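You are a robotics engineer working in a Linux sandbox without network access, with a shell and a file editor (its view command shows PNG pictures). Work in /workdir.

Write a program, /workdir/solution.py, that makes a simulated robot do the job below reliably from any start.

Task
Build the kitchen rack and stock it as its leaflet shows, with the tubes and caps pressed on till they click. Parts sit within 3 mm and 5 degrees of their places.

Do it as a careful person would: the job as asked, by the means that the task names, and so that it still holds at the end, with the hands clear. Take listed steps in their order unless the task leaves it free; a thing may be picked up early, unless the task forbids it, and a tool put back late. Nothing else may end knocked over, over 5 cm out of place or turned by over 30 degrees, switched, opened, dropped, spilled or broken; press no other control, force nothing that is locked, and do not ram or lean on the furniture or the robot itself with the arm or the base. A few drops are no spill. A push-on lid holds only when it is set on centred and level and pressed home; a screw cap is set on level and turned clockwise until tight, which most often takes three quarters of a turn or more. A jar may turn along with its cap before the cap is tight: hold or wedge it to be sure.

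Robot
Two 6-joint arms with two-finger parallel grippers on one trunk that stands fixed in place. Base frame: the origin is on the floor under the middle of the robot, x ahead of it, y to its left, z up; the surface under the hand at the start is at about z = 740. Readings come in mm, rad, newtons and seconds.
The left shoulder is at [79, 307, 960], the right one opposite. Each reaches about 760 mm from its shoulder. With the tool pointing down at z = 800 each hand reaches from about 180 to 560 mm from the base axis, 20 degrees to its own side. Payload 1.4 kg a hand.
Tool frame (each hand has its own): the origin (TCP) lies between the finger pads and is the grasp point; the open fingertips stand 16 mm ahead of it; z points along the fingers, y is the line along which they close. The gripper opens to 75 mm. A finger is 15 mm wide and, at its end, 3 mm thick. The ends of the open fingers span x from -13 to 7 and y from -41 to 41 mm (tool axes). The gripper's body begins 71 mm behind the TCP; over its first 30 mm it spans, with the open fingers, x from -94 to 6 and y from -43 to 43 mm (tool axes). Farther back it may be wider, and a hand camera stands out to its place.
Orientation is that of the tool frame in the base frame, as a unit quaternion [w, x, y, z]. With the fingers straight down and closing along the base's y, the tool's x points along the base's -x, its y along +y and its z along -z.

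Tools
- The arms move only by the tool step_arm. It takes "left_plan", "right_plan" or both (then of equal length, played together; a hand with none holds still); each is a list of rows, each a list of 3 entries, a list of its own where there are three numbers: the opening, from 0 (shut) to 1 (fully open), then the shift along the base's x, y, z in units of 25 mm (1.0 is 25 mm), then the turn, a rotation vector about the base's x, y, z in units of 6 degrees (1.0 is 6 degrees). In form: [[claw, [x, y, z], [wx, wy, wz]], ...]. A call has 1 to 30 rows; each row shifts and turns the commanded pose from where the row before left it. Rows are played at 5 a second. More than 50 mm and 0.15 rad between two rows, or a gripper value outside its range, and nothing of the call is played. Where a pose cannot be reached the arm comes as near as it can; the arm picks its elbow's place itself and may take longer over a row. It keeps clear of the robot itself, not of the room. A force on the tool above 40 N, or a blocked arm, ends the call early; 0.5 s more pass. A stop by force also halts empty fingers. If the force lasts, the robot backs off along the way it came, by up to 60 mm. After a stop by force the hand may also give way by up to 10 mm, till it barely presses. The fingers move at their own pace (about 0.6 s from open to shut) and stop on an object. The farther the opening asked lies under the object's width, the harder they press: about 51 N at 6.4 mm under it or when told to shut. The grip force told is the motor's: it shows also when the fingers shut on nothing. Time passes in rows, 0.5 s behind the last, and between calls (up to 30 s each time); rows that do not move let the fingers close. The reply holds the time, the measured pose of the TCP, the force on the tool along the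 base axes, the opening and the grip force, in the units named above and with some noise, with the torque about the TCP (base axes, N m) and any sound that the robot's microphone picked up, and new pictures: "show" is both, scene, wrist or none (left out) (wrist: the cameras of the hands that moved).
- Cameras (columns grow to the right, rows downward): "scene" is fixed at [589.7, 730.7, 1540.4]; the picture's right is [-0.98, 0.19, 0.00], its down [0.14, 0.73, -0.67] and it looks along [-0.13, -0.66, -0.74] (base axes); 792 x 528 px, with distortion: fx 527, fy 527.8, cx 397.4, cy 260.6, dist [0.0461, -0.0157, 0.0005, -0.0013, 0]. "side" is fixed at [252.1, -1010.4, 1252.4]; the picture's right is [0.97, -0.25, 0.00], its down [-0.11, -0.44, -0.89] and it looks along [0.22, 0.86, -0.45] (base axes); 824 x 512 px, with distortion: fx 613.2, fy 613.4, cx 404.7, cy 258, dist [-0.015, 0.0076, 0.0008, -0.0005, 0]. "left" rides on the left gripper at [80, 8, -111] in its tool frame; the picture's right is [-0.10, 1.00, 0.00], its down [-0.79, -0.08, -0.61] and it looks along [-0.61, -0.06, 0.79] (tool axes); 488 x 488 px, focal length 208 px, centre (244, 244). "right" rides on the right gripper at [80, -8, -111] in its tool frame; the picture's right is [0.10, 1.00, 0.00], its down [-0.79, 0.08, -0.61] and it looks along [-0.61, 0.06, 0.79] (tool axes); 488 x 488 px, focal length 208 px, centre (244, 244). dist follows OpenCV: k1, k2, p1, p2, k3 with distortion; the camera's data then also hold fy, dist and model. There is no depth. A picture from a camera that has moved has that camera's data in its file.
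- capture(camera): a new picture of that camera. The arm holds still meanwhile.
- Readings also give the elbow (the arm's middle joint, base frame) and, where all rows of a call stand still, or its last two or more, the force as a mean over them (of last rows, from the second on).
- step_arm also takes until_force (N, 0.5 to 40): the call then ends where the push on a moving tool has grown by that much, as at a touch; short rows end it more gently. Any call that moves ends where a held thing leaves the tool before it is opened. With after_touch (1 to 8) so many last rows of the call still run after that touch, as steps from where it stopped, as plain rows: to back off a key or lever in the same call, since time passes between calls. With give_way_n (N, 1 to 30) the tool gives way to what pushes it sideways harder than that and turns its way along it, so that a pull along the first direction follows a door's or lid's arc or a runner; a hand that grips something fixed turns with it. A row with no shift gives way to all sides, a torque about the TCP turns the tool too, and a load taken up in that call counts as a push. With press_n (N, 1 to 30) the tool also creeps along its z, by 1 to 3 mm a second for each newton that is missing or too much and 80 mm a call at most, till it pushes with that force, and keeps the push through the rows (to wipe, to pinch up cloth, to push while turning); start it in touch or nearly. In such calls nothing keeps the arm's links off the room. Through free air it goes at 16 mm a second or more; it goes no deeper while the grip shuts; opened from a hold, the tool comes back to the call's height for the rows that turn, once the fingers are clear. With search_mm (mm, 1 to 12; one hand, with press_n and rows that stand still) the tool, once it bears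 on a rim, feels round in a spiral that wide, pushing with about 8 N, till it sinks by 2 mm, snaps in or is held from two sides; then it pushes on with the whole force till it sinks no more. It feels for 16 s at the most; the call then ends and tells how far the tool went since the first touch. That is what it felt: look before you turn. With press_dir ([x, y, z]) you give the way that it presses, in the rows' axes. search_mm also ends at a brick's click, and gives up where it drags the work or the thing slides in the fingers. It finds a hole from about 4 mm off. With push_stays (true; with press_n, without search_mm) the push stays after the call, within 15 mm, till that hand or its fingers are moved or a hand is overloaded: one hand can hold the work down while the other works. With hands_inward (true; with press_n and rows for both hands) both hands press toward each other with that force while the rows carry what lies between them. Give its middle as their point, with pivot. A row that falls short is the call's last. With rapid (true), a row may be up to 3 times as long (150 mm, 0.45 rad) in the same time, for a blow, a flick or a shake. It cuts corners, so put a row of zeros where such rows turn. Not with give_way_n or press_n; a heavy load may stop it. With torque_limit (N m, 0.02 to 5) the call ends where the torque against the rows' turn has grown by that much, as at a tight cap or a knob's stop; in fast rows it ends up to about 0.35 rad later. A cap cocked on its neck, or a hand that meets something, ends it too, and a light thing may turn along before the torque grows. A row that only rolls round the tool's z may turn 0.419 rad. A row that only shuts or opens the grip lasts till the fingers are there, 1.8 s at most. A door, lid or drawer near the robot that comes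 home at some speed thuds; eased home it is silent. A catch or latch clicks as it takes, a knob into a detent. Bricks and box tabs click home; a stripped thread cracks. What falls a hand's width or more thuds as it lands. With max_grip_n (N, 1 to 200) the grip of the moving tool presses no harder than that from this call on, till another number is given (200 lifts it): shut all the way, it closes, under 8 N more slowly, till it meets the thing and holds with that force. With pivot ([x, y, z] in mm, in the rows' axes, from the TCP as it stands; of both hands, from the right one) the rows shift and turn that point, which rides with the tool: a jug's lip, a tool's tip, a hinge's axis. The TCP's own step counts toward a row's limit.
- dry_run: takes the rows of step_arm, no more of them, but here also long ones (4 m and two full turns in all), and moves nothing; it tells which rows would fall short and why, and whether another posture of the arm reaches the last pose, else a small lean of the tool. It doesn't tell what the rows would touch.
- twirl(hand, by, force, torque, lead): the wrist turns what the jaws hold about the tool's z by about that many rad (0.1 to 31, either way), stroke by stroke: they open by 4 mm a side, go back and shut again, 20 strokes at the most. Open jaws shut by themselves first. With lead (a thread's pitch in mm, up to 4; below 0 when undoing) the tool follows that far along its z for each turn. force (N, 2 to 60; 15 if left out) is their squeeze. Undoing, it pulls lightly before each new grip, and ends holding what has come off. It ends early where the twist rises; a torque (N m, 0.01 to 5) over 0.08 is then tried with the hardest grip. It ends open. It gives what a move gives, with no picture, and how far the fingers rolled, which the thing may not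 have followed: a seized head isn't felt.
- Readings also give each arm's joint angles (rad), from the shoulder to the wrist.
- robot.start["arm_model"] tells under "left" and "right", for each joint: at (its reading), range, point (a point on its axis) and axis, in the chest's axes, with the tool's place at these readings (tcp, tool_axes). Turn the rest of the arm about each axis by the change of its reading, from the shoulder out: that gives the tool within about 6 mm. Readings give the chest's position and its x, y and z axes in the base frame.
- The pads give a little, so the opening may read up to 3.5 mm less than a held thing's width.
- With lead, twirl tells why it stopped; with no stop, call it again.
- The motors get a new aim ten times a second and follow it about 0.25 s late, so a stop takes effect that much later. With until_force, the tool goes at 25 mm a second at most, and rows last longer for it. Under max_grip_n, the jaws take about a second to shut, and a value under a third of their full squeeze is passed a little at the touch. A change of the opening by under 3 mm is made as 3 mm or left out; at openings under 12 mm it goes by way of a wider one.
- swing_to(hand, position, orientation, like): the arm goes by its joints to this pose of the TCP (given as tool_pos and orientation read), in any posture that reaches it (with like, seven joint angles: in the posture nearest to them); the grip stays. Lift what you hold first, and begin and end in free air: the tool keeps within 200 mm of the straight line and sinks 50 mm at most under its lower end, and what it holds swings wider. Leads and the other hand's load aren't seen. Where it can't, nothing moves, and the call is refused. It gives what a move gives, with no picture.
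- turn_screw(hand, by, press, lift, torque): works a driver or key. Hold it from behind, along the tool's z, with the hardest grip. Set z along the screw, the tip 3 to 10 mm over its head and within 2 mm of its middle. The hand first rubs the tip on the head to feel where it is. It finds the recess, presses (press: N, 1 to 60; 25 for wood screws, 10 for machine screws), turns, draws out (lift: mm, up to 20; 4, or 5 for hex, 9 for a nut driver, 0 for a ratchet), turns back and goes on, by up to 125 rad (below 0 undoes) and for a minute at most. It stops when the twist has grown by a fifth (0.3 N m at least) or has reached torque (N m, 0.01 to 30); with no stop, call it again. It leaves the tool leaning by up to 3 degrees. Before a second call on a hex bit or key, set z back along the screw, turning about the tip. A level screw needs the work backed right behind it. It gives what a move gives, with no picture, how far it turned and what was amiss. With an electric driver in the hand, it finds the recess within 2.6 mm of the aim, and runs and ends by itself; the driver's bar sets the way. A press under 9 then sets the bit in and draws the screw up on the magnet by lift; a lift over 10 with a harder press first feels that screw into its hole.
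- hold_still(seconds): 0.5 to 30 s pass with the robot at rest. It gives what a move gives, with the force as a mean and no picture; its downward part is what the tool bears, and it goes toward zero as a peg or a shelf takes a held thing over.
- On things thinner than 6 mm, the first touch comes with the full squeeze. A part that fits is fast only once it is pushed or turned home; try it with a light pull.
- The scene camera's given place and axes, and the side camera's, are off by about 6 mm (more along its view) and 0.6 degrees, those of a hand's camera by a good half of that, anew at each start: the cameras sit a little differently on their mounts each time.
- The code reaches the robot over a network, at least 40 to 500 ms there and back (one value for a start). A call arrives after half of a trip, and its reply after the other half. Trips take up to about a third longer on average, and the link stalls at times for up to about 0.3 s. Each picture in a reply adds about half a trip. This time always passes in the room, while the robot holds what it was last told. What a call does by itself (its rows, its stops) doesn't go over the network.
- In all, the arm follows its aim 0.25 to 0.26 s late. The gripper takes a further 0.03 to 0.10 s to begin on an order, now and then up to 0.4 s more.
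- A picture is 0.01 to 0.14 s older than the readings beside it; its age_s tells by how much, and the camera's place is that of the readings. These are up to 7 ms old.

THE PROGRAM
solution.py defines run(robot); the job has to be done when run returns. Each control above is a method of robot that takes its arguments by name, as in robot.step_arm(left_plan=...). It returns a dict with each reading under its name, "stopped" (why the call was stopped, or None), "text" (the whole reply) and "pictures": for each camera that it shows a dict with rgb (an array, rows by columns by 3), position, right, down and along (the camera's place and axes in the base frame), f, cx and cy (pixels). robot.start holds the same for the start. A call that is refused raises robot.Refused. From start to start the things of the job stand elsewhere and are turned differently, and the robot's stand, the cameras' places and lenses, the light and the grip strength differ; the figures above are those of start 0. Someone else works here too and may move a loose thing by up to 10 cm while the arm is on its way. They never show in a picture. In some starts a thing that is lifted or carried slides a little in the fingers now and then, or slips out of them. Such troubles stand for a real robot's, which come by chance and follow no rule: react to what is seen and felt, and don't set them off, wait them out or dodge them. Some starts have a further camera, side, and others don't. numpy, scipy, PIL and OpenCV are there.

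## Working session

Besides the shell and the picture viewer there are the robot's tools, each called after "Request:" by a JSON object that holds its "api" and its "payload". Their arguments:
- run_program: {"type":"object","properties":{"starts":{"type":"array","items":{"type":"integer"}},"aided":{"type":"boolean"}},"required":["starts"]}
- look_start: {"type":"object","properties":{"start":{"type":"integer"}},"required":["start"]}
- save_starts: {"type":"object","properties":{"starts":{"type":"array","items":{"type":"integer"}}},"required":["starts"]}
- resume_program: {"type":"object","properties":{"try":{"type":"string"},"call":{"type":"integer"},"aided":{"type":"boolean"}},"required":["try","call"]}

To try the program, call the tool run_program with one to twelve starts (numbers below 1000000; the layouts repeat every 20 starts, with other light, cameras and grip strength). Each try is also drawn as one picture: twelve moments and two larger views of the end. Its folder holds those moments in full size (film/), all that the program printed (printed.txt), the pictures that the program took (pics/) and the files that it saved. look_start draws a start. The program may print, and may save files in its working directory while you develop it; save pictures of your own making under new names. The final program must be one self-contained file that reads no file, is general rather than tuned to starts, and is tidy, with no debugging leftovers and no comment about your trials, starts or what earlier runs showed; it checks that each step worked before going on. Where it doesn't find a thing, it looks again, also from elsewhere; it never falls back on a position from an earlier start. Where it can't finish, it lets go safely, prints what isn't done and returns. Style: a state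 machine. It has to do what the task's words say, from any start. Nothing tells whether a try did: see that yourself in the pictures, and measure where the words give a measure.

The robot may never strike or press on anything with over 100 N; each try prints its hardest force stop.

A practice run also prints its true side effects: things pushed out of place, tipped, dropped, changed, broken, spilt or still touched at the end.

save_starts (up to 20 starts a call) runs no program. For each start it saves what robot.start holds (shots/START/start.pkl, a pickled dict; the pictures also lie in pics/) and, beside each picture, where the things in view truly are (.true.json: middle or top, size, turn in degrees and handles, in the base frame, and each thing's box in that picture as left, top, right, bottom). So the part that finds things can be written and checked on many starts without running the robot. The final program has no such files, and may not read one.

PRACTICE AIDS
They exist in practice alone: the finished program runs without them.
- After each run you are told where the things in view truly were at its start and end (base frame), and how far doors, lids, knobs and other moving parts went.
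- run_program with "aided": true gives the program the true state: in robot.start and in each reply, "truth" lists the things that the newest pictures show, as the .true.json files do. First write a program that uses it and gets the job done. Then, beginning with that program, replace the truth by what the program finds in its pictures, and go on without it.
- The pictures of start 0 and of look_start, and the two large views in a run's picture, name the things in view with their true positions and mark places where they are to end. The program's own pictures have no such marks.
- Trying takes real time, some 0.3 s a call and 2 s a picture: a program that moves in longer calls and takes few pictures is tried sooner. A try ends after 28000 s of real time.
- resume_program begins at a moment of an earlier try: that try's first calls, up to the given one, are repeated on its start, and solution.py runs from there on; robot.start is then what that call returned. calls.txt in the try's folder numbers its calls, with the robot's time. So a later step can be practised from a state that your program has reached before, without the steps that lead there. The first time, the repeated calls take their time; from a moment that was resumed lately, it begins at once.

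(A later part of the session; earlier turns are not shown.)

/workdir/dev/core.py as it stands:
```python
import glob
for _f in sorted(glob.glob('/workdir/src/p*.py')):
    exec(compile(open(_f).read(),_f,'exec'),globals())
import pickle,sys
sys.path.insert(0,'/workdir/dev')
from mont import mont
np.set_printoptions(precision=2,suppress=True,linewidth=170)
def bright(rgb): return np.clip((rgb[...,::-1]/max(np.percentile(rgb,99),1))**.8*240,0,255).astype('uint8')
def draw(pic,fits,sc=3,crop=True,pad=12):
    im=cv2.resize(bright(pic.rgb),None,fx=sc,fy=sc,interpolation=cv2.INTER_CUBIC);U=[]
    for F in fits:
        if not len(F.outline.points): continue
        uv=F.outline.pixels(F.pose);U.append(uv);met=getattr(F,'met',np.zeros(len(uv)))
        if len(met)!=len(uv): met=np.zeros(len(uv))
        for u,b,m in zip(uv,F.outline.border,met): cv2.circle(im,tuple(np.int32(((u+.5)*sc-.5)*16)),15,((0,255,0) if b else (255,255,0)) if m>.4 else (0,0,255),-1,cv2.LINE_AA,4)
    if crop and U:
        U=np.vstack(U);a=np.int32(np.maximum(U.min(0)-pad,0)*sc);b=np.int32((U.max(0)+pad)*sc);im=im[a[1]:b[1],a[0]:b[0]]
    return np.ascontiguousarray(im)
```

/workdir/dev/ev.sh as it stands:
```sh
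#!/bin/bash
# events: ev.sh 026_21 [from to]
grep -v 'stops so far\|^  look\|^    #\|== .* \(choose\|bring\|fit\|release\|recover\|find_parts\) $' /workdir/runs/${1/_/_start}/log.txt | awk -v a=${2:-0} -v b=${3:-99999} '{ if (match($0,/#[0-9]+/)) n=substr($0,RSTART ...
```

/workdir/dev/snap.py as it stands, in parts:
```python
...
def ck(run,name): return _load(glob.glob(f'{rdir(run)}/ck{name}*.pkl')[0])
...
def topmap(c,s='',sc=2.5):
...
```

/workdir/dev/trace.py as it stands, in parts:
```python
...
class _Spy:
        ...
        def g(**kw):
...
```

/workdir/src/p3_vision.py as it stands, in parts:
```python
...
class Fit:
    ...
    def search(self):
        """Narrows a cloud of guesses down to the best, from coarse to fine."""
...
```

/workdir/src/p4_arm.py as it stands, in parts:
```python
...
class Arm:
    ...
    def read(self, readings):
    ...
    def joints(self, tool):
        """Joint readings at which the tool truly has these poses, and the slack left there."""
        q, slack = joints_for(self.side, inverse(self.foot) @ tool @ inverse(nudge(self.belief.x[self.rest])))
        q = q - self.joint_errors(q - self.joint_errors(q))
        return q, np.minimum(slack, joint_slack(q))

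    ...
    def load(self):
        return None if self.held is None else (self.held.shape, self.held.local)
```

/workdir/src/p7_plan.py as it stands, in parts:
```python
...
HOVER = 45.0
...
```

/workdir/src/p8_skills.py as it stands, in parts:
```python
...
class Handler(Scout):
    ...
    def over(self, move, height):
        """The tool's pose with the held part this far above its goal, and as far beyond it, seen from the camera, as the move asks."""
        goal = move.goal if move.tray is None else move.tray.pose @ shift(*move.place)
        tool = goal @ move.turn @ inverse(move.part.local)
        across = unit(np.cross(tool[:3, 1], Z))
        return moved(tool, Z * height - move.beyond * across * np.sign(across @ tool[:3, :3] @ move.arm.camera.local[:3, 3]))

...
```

```bash
cd /workdir/dev; OMP_NUM_THREADS=1 python3 - <<'E'
from snap import *
np.set_printoptions(precision=2,suppress=True,linewidth=200)
C=pickle.load(open('/workdir/runs/053_start178/joints.pkl','rb'))
for c in C:
    if 158<=c[0]<=168: print(c[0],c[1],c[2],c[13][:3,3],'z',c[13][:3,2],'x',c[13][:3,0],'n',c[10],c[12],'q',c[6])
job,st,n=ck('053_178','0163_recover')
a=job.cell.arms[0];print(a.pose, a.q, a.held and a.held.pose)
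job,st,n=ck('053_178','0161_bring')
a=job.cell.arms[0];print(a.pose, a.q, a.held and a.held.pose)
c=job.cell
print(a.joints(c.over(job.move,HOVER)))
cv2.imwrite('/tmp/v.png',topmap(c,'178',1.6))
E
ls /workdir/runs/053_start178/film /workdir/runs/053_start178/*.png
```

```text
158 take 1 [272.3   57.63 759.38] z [-0.47 -0.44 -0.77] x [ 0.56  0.52 -0.64] n 1 False q [ 0.65  0.6   2.08  0.58  0.88 -1.76]
159 take 1 [271.88  57.53 759.31] z [-0.47 -0.44 -0.77] x [ 0.56  0.52 -0.64] n 0 False q [ 0.65  0.6   2.08  0.58  0.87 -1.76]
160 take 1 [271.35  57.61 800.01] z [-0.47 -0.44 -0.76] x [ 0.56  0.52 -0.64] n 7 False q [ 0.65  0.48  2.05  0.73  0.87 -1.76]
161 take 1 [271.2   57.63 800.5 ] z [-0.47 -0.44 -0.76] x [ 0.56  0.52 -0.65] n 0 False q [ 0.65  0.48  2.05  0.73  0.87 -1.76]
164 recover 1 [271.03  17.12 876.93] z [-0.5  -0.55 -0.67] x [-0.78 -0.06  0.63] n 0 False q [0.54 0.64 1.76 0.93 0.75 0.75]
165 recover 1 [269.73  17.97 876.09] z [-0.5  -0.55 -0.67] x [-0.77 -0.07  0.63] n 0 False q [0.54 0.64 1.77 0.93 0.75 0.75]
166 recover 1 [271.16  16.85 909.75] z [-0.49 -0.55 -0.67] x [-0.78 -0.06  0.62] n 5 False q [0.54 0.57 1.72 1.03 0.75 0.75]
167 recover -1 [ 283.32 -521.97 1033.71] z [ 0.18 -0.2  -0.96] x [-0.67  0.69 -0.27] n 0 False q [-0.78  0.09  1.52  1.27  1.57  0.01]
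168 find_parts 1 [ 282.94  519.44 1031.11] z [ 0.19  0.18 -0.97] x [-0.68 -0.69 -0.26] n 21 False q [-0.77  0.08  1.52  1.25  1.59  0.04]
[[ -0.78  -0.38  -0.49 270.8 ]
 [ -0.06   0.83  -0.55  17.44]
 [  0.62  -0.4   -0.67 877.14]
 [  0.     0.     0.     1.  ]] [0.54 0.64 1.76 0.93 0.75 0.74] [[ -0.88  -0.38   0.27 266.84]
 [ -0.46   0.83  -0.31  11.44]
 [ -0.11  -0.39  -0.91 868.44]
 [  0.     0.     0.     1.  ]]
[[  0.56   0.68  -0.47 271.31]
 [  0.52  -0.73  -0.44  57.81]
 [ -0.65   0.    -0.76 800.26]
 [  0.     0.     0.     1.  ]] [ 0.65  0.48  2.05  0.73  0.87 -1.76] [[  0.     0.68  -0.73 264.95]
 [  0.    -0.73  -0.68  51.9 ]
 [ -1.     0.    -0.01 793.04]
 [  0.     0.     0.     1.  ]]
(array([0.54, 0.7 , 1.78, 0.88, 0.73, 1.26]), np.float64(116.14404171949937))
/workdir/runs/053_start178/film.png

/workdir/runs/053_start178/film:
00_0s.png
01_60s.png
02_111s.png
03_194s.png
04_310s.png
05_498s.png
06_814s.png
07_1025s.png
08_1277s.png
09_1591s.png
10_1984s.png
11_2347s.png
```

View /tmp/v.png

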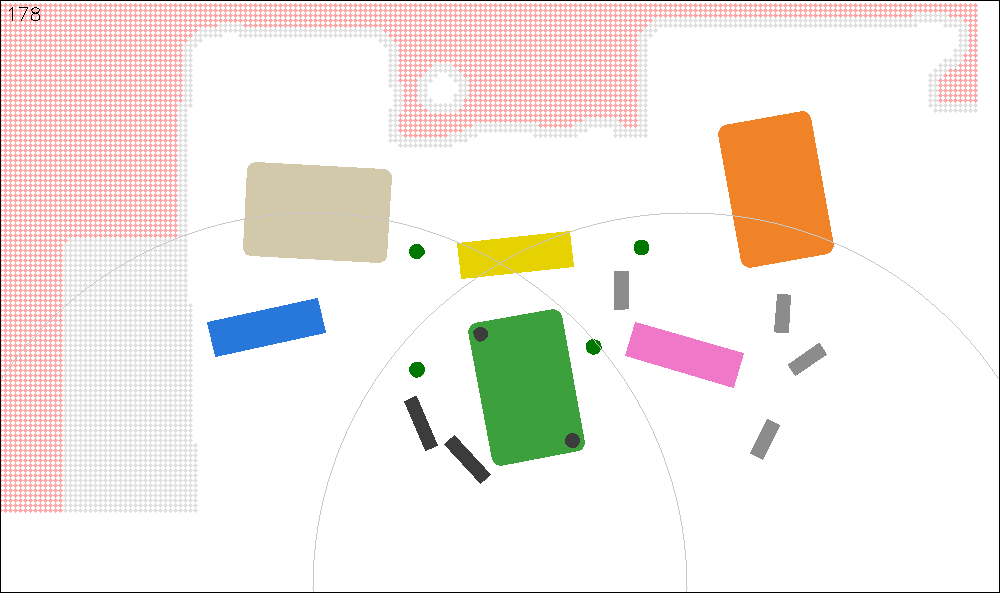

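```bash
cd /workdir/dev; ./ev.sh 053_190 | cut -c1-200 | head -90; grep -c snap ../runs/053_start190/log.txt
```

```text
#0 look_around 
#26 short tube right cost 5 from [442 -26 751] to [296 -400 750] table grip 9 open 40/40 sl 27 174
#49 base right cost 0 from [528 143 742] to [410 -90 743] table grip 43 open 20/20 sl 60 116
#69 blue box left cost 9 from [490 528 749] to [248 512 740] table grip 6 open 75/75 sl 50 135
#92 pink box right cost 5 from [256 -80 739] to [248 -616 740] table grip 3 open 75/75 sl 49 67
#114 tow yellow box left [689 129 739] way [-48 -12 0] z [0, -0, -0]
#124 long tube left cost -4 from [401 193 750] to [464 6 803] base grip 14 open 40/40 sl 145 66
#157 long tube left cost -3 from [367 401 750] to [352 -188 803] base grip 0 open 40/40 sl 62 46
#187 long tube left cost -3 from [470 335 750] to [350 4 803] base grip 14 open 40/40 sl 184 100
#225 long tube left cost -3 from [363 546 750] to [466 -186 803] base grip 0 open 40/40 sl 76 41
#261 blue box left cost -3 from [249 511 740] to [409 -89 746] base grip 12 open 75/75 sl 79 57
#286 beige shelf left cost -3 from [651 439 752] to [408 -88 846] base grip 60 open 20/20 sl 37 87
#320 short tube left cost -4 from [595 -45 750] to [463 9 895] beige shelf grip 15 open 40/40 sl 63 64
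#358 short tube right cost -3 from [417 -328 750] to [466 -184 895] beige shelf grip 15 open 40/40 sl 68 92
#395 short tube right cost -3 from [486 -292 750] to [350 -185 895] beige shelf grip 14 open 40/40 sl 170 44
#428 short tube right cost -3 from [296 -399 750] to [348 8 895] beige shelf grip 2 open 40/40 sl 70 84
#464 pink box right cost -3 from [248 -616 740] to [406 -86 851] beige shelf grip 12 open 75/75 sl 176 120
#494 orange shelf right cost -2 from [754 -251 752] to [405 -87 925] beige shelf grip 63 open 20/20 sl 26 124
#521 cap right cost -2 from [326 207 739] to [463 -183 944] orange shelf grip 6 open 42/42 sl 35 122
 ?? #555 stopped in row 4 (right hand): the force on the tool passed its limit at 41 N (the readings are from after the stop); the commanded pose is n
 !! #555 stopped in row 4 (right hand): the force on the tool passed its limit at 41 N (the readings are from after the stop); the commanded pose is n
 !! #573 pop
#576 cap left cost -2 from [286 253 739] to [461 10 944] orange shelf grip 4 open 42/42 sl 84 69
#610 cap left cost -1 from [666 267 739] to [346 9 944] orange shelf grip 5 open 42/42 sl 52 92
#646 cap left cost -0 from [355 74 739] to [349 -184 944] orange shelf grip 7 open 42/42 sl 98 38
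#682 yellow box left cost 1 from [647 118 739] to [406 -87 930] orange shelf grip 22 open 75/75 sl 13 89
take: the yellow box is out of reach
 ?? #688 stopped in row 5 (left hand): the force on the tool passed its limit at 40 N (the readings are from after the stop); the commanded pose is no
 !! #688 stopped in row 5 (left hand): the force on the tool passed its limit at 40 N (the readings are from after the stop); the commanded pose is no
 ?? #689 stopped in row 3 (left hand): the force on the tool passed its limit at 40 N (the readings are from after the stop); the commanded pose is no
 !! #689 stopped in row 3 (left hand): the force on the tool passed its limit at 40 N (the readings are from after the stop); the commanded pose is no
 ?? #690 stopped in row 3 (left hand): the force on the tool passed its limit at 40 N (the readings are from after the stop); the commanded pose is no
 !! #690 stopped in row 3 (left hand): the force on the tool passed its limit at 40 N (the readings are from after the stop); the commanded pose is no
 ?? #691 stopped in row 4 (left hand): the force on the tool passed its limit at 40 N (the readings are from after the stop); the commanded pose is no
 !! #691 stopped in row 4 (left hand): the force on the tool passed its limit at 40 N (the readings are from after the stop); the commanded pose is no
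#696 tow yellow box left [658 116 739] way [-29 -5 0] z [0, -0, -0]
#706 yellow box left cost 0 from [623 112 739] to [405 -87 930] orange shelf grip 21 open 75/75 sl 35 80
release: the yellow box is off its place
#751 yellow box right cost 1 from [407 -88 930] to [406 -87 930] orange shelf grip 15 open 75/75 sl 95 96
#777 check 
 BOX pink box True [-1 0] -0 sight [0, 0, -0]
 BOX blue box True [0 -2] 0 sight [0, 0, -0]
 BOX pink box True [-1 -0] 0 sight [0, -0, -0]
 BOX blue box True [-0 -1] -0 sight [0, -0, -0]
#782 finish 
12
```

```bash
cd /workdir/dev; sed -n '/^== #521 .* take/,/^== #576/p' ../runs/053_start190/log.txt | cut -c1-240 | head -90
```

```text
== #521 t929.0 take cap right cost -2.4 from [326.9 207.1 739.8] to [ 463.3 -183.8  944.7] orange shelf grip 6 at [ 0.  0. 12.] open 42.0/42.0 z [-0.32, 0.62, -0.72] -> z [0.28, 0.64, -0.72] x [-0.28, -0.66, -0.69] slack 35 122
  look #525 r cap q0.83 n21 s0.7 f0.51 v0.95 [0.7 0.9 0.3][ 0.1 -0.1 -0.1] T[ 48 -57   0]t0/0 | cap q0.78 n30 s0.7 f0.39 v0.98 [ 0.8 -0.5  0.4][-0.   0.1 -0. ] T[  7 -10   0]t0/0
  look #527 r cap q0.75 n30 s1.4 f0.36 v0.91 [-0.1 -1.  -0.1][-0.   0.1  0. ] T[  7 -10   0]t0/0
    #529 t950.4  lead [ 0.3 -0.  -2.4] F[-1.8 -1.7  2.1] w22.7 g59.4
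  look #531 r cap NO q0.65 n16 s1.3 [ 1.  -0.2  0.8][-0.1 -0.8 -0. ] T[  7 -10  -2]t1/0 | cap NO q0.64 n16 s1.1 [ 1.6 -0.2  0.6][-0.1 -1.3 -0. ] T[  7 -10  -2]t1/0 | cap q0.75 n19 s2.0 [ 3.1  0.1 -1.6][0.1 8.  0. ] T[  9 -13   0]t1/8 | cap 
== #531 t953.4 bring 
  look #533 r cap q0.84 n23 s1.0 [ 0.2 -0.1  0.1][-0.3 -0.6 -0. ] T[ -5 -11  -1]t7/0 | orange s q0.72 n139 s2.7 [-0.5  1.5 -1.9][ 0.8 -0.3 -0.6] T[ -1 -10  -2]y-1t0/0 | beige sh q0.72 n12 s1.4 [ 1.2  0.3 -0.4][ 0.1 -0.1  0. ] T[ 0 -9 -2]y-2
  look #536 r cap q0.86 n23 s0.6 [ 0.  -0.1  0. ][-0.2 -0.2 -0. ] T[ -5 -12  -2]t8/1 | orange s q0.68 n129 s1.8 [-0.4  0.3 -0.9][ 0.3  0.1 -0.1] T[ -1 -10  -2]y-1t0/0 | beige sh q0.78 n20 s1.9 [ 0.6 -0.1 -0.3][0.2 0.2 0.2] T[ 0 -9 -2]y-2t0/
  look #539 r cap q0.85 n23 s0.4 [-0. -0.  0.][-0.1 -0.1 -0. ] T[ -4 -13  -2]t8/1 | orange s q0.69 n127 s1.4 [-1.  -0.  -0.1][ 0.1  0.2 -0.1] T[ -1 -10  -2]y-1t0/0 | beige sh q0.79 n25 s1.3 [-0.1  0.1 -0.1][ 0.2  0.  -0.2] T[ 0 -9 -2]y-1t0/
== #540 t969.4 fit 
    #541 t970.6 miss [-0.3 -0.1 14.3] [-0.2 -0.3  0.1] lead [ 1.3 -2.2 -6.3] F[ 0.6 -0.9  2. ] w22.7 g59.1
    #542 t971.8 miss [ 0.  -0.1 11.8] [ 0.   0.2 -0.6] lead [ 1.2 -1.8 -6.1] F[-0.1 -1.1  3.2] w22.7 g58.8
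    #543 t973.0 miss [ 0.2  1.5 11.2] [ 0.6  0.3 -0.2] lead [ 0.7 -2.6 -8.5] F[-5.  -0.4  3.8] w22.7 g59.0
    #544 t974.1 miss [1.3 2.3 6.2] [ 0.6 -0.7  0.6] lead [-0.6 -4.6 -9.5] F[0.3 0.3 4. ] w22.7 g59.6
    #545 t975.4 miss [1.5 2.2 2.4] [ 0.6 -0.7  0.7] lead [-1.  -4.  -9.9] F[0.4 0.8 2.9] w22.7 g58.8
    #547 t976.8 miss [ 1.7  0.  -1.8] [-0.1 -0.6  0.3] lead [-10.2 -10.7 -19.8] F[-0.  -0.3 12.3] w22.7 g58.9
    #548 t978.2 miss [ 1.1 -0.2 -3.6] [-0.2 -0.3  0.3] lead [-17.4 -16.8 -28.4] F[-2.4  1.5 17.1] w22.7 g58.6
    #549 t979.6 miss [ 0.8 -0.5 -5.8] [-0.3  0.1  0.3] lead [-23.1 -21.4 -33.3] F[-2.3  1.5 20.6] w22.7 g58.9
    #550 t981.0 miss [-1.  -1.3 -9.3] [-0.6  0.6  0.1] lead [-27.5 -26.5 -36.6] F[-0.5  1.  21.2] w22.7 g59.0
    #551 t982.4 miss [ -1.7  -1.7 -11.6] [-0.7  0.9  0.1] lead [-32.3 -29.7 -39.5] F[-0.6  2.1 23. ] w22.7 g58.8
    #552 t983.8 miss [ -1.9  -2.  -12.5] [-0.7  0.8 -0. ] lead [-37.6 -33.5 -43.6] F[-0.1  2.1 27.6] w22.7 g58.6
    #553 t985.4 miss [ -1.8  -2.5 -12.9] [-0.9  0.9 -0. ] lead [-43.  -37.1 -47.5] F[ 2.4  1.5 31.3] w22.7 g59.0
    #554 t986.8 miss [ -1.8  -2.8 -13.8] [-1.   0.9  0. ] lead [-48.6 -41.2 -50.9] F[-3.8  3.1 33.5] w22.7 g58.7
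   ?? #555 stopped in row 4 (right hand): the force on the tool passed its limit at 41 N (the readings are from after the stop); the commanded pose is now the measured one
   !! #555 t988.1 stopped in row 4 (right hand): the force on the tool passed its limit at 41 N (the readings are from after the stop); the commanded pose is now the measured one 
    #555 t988.1 miss [ 2.6  2.4 -3.6] [ 0.6 -1.2  0.8] lead [0. 0. 0.] F[ 4.5  1.7 40. ] w22.7 g58.9
    #556 t989.7 miss [ 3.3  2.7 -3. ] [ 1.2 -1.   0.6] lead [-2.7 -4.4 -4.9] F[-4.5 -0.7 12.6] w22.7 g58.9
    #557 t990.9 miss [ 3.9  3.5 -2.3] [ 1.4 -1.1  0.8] lead [-0.7 -0.7 -0.5] F[-4.6 -0.8  9.3] w22.7 g59.2
    #558 t992.5 miss [ 3.3 -1.1 -9.6] [-0.  -0.4 -0. ] lead [0.1 3.7 6.7] F[-1.1  0.1  3.2] w41.7 g0.6
    #559 t993.5 miss [ 3.4 -1.3 -9.7] [-0.1 -0.4  0. ] lead [0.2 3.7 6.8] F[-0.6  0.1  1.4] w41.7 g0.5
  look #559 r orange s q0.69 n121 s0.9 [-1.2 -0.2 -0.4][-0.2 -0.   0.1] T[ -1 -10  -2]y-1t0/0 | beige sh q0.80 n60 s2.7 [-0.8  0.4 -1.3][ 0.  -0.3  0.2] T[  0 -10  -1]y-2t0/0 | cap q0.69 n27 s1.6 [-0.5  0.1  0.4][ 0.7 -1.3 -0. ] T[ -4 -11  
    #560 t995.2  lead [1.  4.6 9.2] F[-4.6  0.1 -1.8] w41.7 g0.7
    #561 t996.2  lead [2.8 4.9 9.9] F[-5.8  0.1 -2.3] w41.7 g0.1
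    #562 t997.2  lead [ 3.3  4.6 10.4] F[-5.5  0.3 -2.2] w41.7 g0.0
    #563 t998.2  lead [ 3.7  5.7 11.1] F[ 0.6 -0.1  0.6] w41.7 g0.1
    #564 t999.2  lead [ 5.2  5.8 12.6] F[ 5.7 -0.8  1.8] w41.7 g0.0
    #565 t1000.6  lead [ 5.1  4.7 12.4] F[ 4.2 -0.7  0.8] w22.8 g59.3
    #567 t1002.1 miss [-1.1  0.3 -1. ] [ 1.   0.3 -0.2] lead [-3.7 -1.8  1.6] F[ 3.2 -0.8  9.8] w22.8 g59.2
    #568 t1003.5 miss [-1.2 -0.6 -2.3] [ 0.7  0.5 -0.4] lead [-11.   -7.7  -6.4] F[-1.1 -0.1 14.5] w22.8 g59.2
    #569 t1004.8 miss [-2.5 -0.8 -4.2] [ 0.7  0.7 -0.4] lead [-15.4 -12.8 -11.3] F[-0.2 -1.1 20.4] w22.8 g59.3
    #570 t1006.2 miss [-3.3 -0.9 -6.9] [ 0.6  1.1 -0.4] lead [-20.5 -17.  -14.6] F[-1.6 -0.5 21.3] w22.8 g59.4
    #571 t1007.6 miss [-4.  -1.5 -9.8] [ 0.4  1.5 -0.6] lead [-24.8 -20.6 -16.5] F[ 1.3  0.3 23.7] w22.8 g59.0
   !! #572 t1009.0  snap
    #572 t1009.0 miss [ -3.9  -1.9 -11.1] [ 0.3  1.7 -0.6] lead [-29.9 -23.7 -19.8] F[ 1.1 -0.1 27.7] w22.8 g59.1
   !! #573 t1010.6  pop
    #573 t1010.6 miss [0.5 0.4 1.3] [ 1.1 -0.1 -0.3] lead [ 3.7  6.6 12.3] F[-0.1  0.5 -2. ] w22.8 g59.3
== #573 t1010.6 release 
    #574 t1012.0 miss [0.6 0.5 1.8] [ 1.1 -0.1 -0.3] lead [ 3.8  6.1 11.8] F[ 0.3  0.2 -2.3] w41.7 g0.0
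  look #576 r orange s q0.73 n123 s2.1 [ 0.   0.5 -2. ][ 0.5 -0.3 -0.3] T[ -1 -10  -2]y-1t0/0 | beige sh q0.84 n18 s1.5 [ 0.6 -0.2  0. ][0.1 0.1 0.1] T[ 0 -9 -1]y-2t0/0 | cap q0.86 n30 s1.1 [-0.3  0.1  0.9][ 0.  -0.1 -0. ] T[ -4 -10  -2]t0/
== #576 t1014.6 choose 
```

```bash
cd /workdir/runs; grep -H "!!.* pop" */log.txt | cut -c1-120 | head -30; echo; cat */log.txt | grep '!!' | sed -E 's/.*t[0-9.]+ //; s/stopped in row.*measured one//' | sort | uniq -c | sort -rn | head -20
```

```text
026_start21/log.txt:   !! #687 t1313.6 stopped in row 4 (left hand): the force on the tool passed its limit at 41 N (the
026_start21/log.txt:   !! #697 t1331.0 stopped in row 4 (left hand): the force on the tool passed its limit at 42 N (the
026_start21/log.txt:   !! #707 t1348.3 stopped in row 4 (left hand): the force on the tool passed its limit at 41 N (the
053_start190/log.txt:   !! #573 t1010.6  pop

   1300  snap
    170  
     11  thud
      4  pop
      1 stopped in row 14 (left hand): the force on the tool changed by as much as was asked; the commanded pose now lies on the row's line, as far along as the tool got 
      1  thud, thud
```

```bash
cd /workdir/runs; grep -B6 -A6 "!!.* pop" 026_start21/log.txt | cut -c1-200 | head -50; cd ../dev;  OMP_NUM_THREADS=1 python3 - <<'E'
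import re,glob,numpy as np
L=[]
for f in sorted(glob.glob('/workdir/runs/05[0-3]*/log.txt')):
    lines=open(f).read().split('\n')
    for i,l in enumerate(lines):
        if '!!' in l and 'snap' in l:
            m=re.search(r'miss \[(.*?)\] \[.*?\] lead \[(.*?)\] F\[(.*?)\]',lines[i+2])
            if m: L.append([float(x) for g in m.groups() for x in g.split()])
L=np.array(L);print(len(L))
np.set_printoptions(precision=1,suppress=True)
for k,n in enumerate('mx my mz lx ly lz fx fy fz'.split()): print(n,np.percentile(L[:,k],[0,1,5,25,50,75,95,99,100]))
print(L[np.argsort(L[:,8])[:12]])
E
```

```text
   ?? #682 stops so far: 5, the hardest at 47 N
   ?? #683 stops so far: 5, the hardest at 47 N
   ?? #684 stops so far: 5, the hardest at 47 N
   ?? #685 stops so far: 5, the hardest at 47 N
   ?? #686 stops so far: 5, the hardest at 47 N
   ?? #687 stops so far: 6, the hardest at 47 N / stopped in row 4 (left hand): the force on the tool passed its limit at 41 N (the readings are from after the stop); the commanded pose is now the mea
   !! #687 t1313.6 stopped in row 4 (left hand): the force on the tool passed its limit at 41 N (the readings are from after the stop); the commanded pose is now the measured one pop
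recover: the left hand met something
== #687 t1313.6 recover 
   ?? #688 stops so far: 6, the hardest at 47 N
   !! #688 t1314.9  snap
   ?? #689 stops so far: 6, the hardest at 47 N
   ?? #690 stops so far: 6, the hardest at 47 N
--
   ?? #692 stops so far: 6, the hardest at 47 N
   ?? #693 stops so far: 6, the hardest at 47 N
   ?? #694 stops so far: 6, the hardest at 47 N
   ?? #695 stops so far: 6, the hardest at 47 N
   ?? #696 stops so far: 6, the hardest at 47 N
   ?? #697 stops so far: 7, the hardest at 47 N / stopped in row 4 (left hand): the force on the tool passed its limit at 42 N (the readings are from after the stop); the commanded pose is now the mea
   !! #697 t1331.0 stopped in row 4 (left hand): the force on the tool passed its limit at 42 N (the readings are from after the stop); the commanded pose is now the measured one pop
recover: the left hand met something
== #697 t1331.0 recover 
   ?? #698 stops so far: 7, the hardest at 47 N
   !! #698 t1332.3  snap
   ?? #699 stops so far: 7, the hardest at 47 N
   ?? #700 stops so far: 7, the hardest at 47 N
--
   ?? #702 stops so far: 7, the hardest at 47 N
   ?? #703 stops so far: 7, the hardest at 47 N
   ?? #704 stops so far: 7, the hardest at 47 N
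   ?? #705 stops so far: 7, the hardest at 47 N
   ?? #706 stops so far: 7, the hardest at 47 N
   ?? #707 stops so far: 8, the hardest at 47 N / stopped in row 4 (left hand): the force on the tool passed its limit at 41 N (the readings are from after the stop); the commanded pose is now the mea
   !! #707 t1348.3 stopped in row 4 (left hand): the force on the tool passed its limit at 41 N (the readings are from after the stop); the commanded pose is now the measured one pop
recover: the left hand met something
== #707 t1348.3 recover 
   ?? #708 stops so far: 8, the hardest at 47 N
   !! #708 t1349.6  snap
   ?? #709 stops so far: 8, the hardest at 47 N
   ?? #710 stops so far: 8, the hardest at 47 N
218
mx [-3.7 -1.9 -1.5 -0.6 -0.1  0.4  1.2  2.1  3.5]
my [-5.2 -2.5 -1.3 -0.6  0.   0.6  1.4  2.3  3.8]
mz [-3.2 -2.3 -1.6 -0.7 -0.1  0.4  1.4  2.2  4.9]
lx [-2.9 -2.  -1.7 -0.3  0.6  1.5  2.4  3.2  3.7]
ly [-3.6 -3.2 -2.5 -1.1 -0.1  0.8  2.3  2.9  3.5]
lz [-10.3  -7.9  -6.8  -4.4  -2.7  -1.3   1.1   2.2   2.7]
fx [-8.3 -7.8 -5.2 -2.6 -0.8  1.6  4.1  5.8  6.8]
fy [-6.9 -4.9 -2.4 -0.9  0.2  1.3  4.3  6.5  7.8]
fz [-3.8 -3.7 -3.  -1.1 -0.1  0.8  2.1  3.4  4.4]
[[-1.1  0.8 -1.9  0.2  2.9 -3.2 -0.8 -1.8 -3.8]
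 [ 1.2 -0.5  1.7  1.9  2.  -0.2 -4.7  0.3 -3.8]
 [ 1.1  0.3  1.1  2.3  0.9 -0.8 -2.3  0.9 -3.7]
 [ 0.5  0.2  1.2  2.3 -0.8 -1.  -3.3 -2.1 -3.5]
 [-0.  -0.7  0.6  1.5 -3.1  1.9 -5.1  3.5 -3.4]
 [-0.1  2.4  0.8 -1.1 -0.2 -2.5 -3.7  3.9 -3.4]
 [-0.5  0.7  0.   0.7  2.9 -3.1 -0.3 -0.4 -3.2]
 [-0.1  0.8 -1.2 -1.9  0.3 -2.7  1.4 -1.  -3.2]
 [ 0.2 -0.2  0.2 -0.1  0.8 -2.   0.  -1.3 -3.2]
 [-1.  -1.1  0.5  2.5 -0.5 -1.7 -1.   3.9 -3.1]
 [ 0.7  0.6  0.4  0.  -0.9 -1.2 -5.8  2.9 -3.1]
 [ 0.5  0.5  0.5 -0.1 -2.2 -3.  -0.2 -0.2 -3. ]]
```

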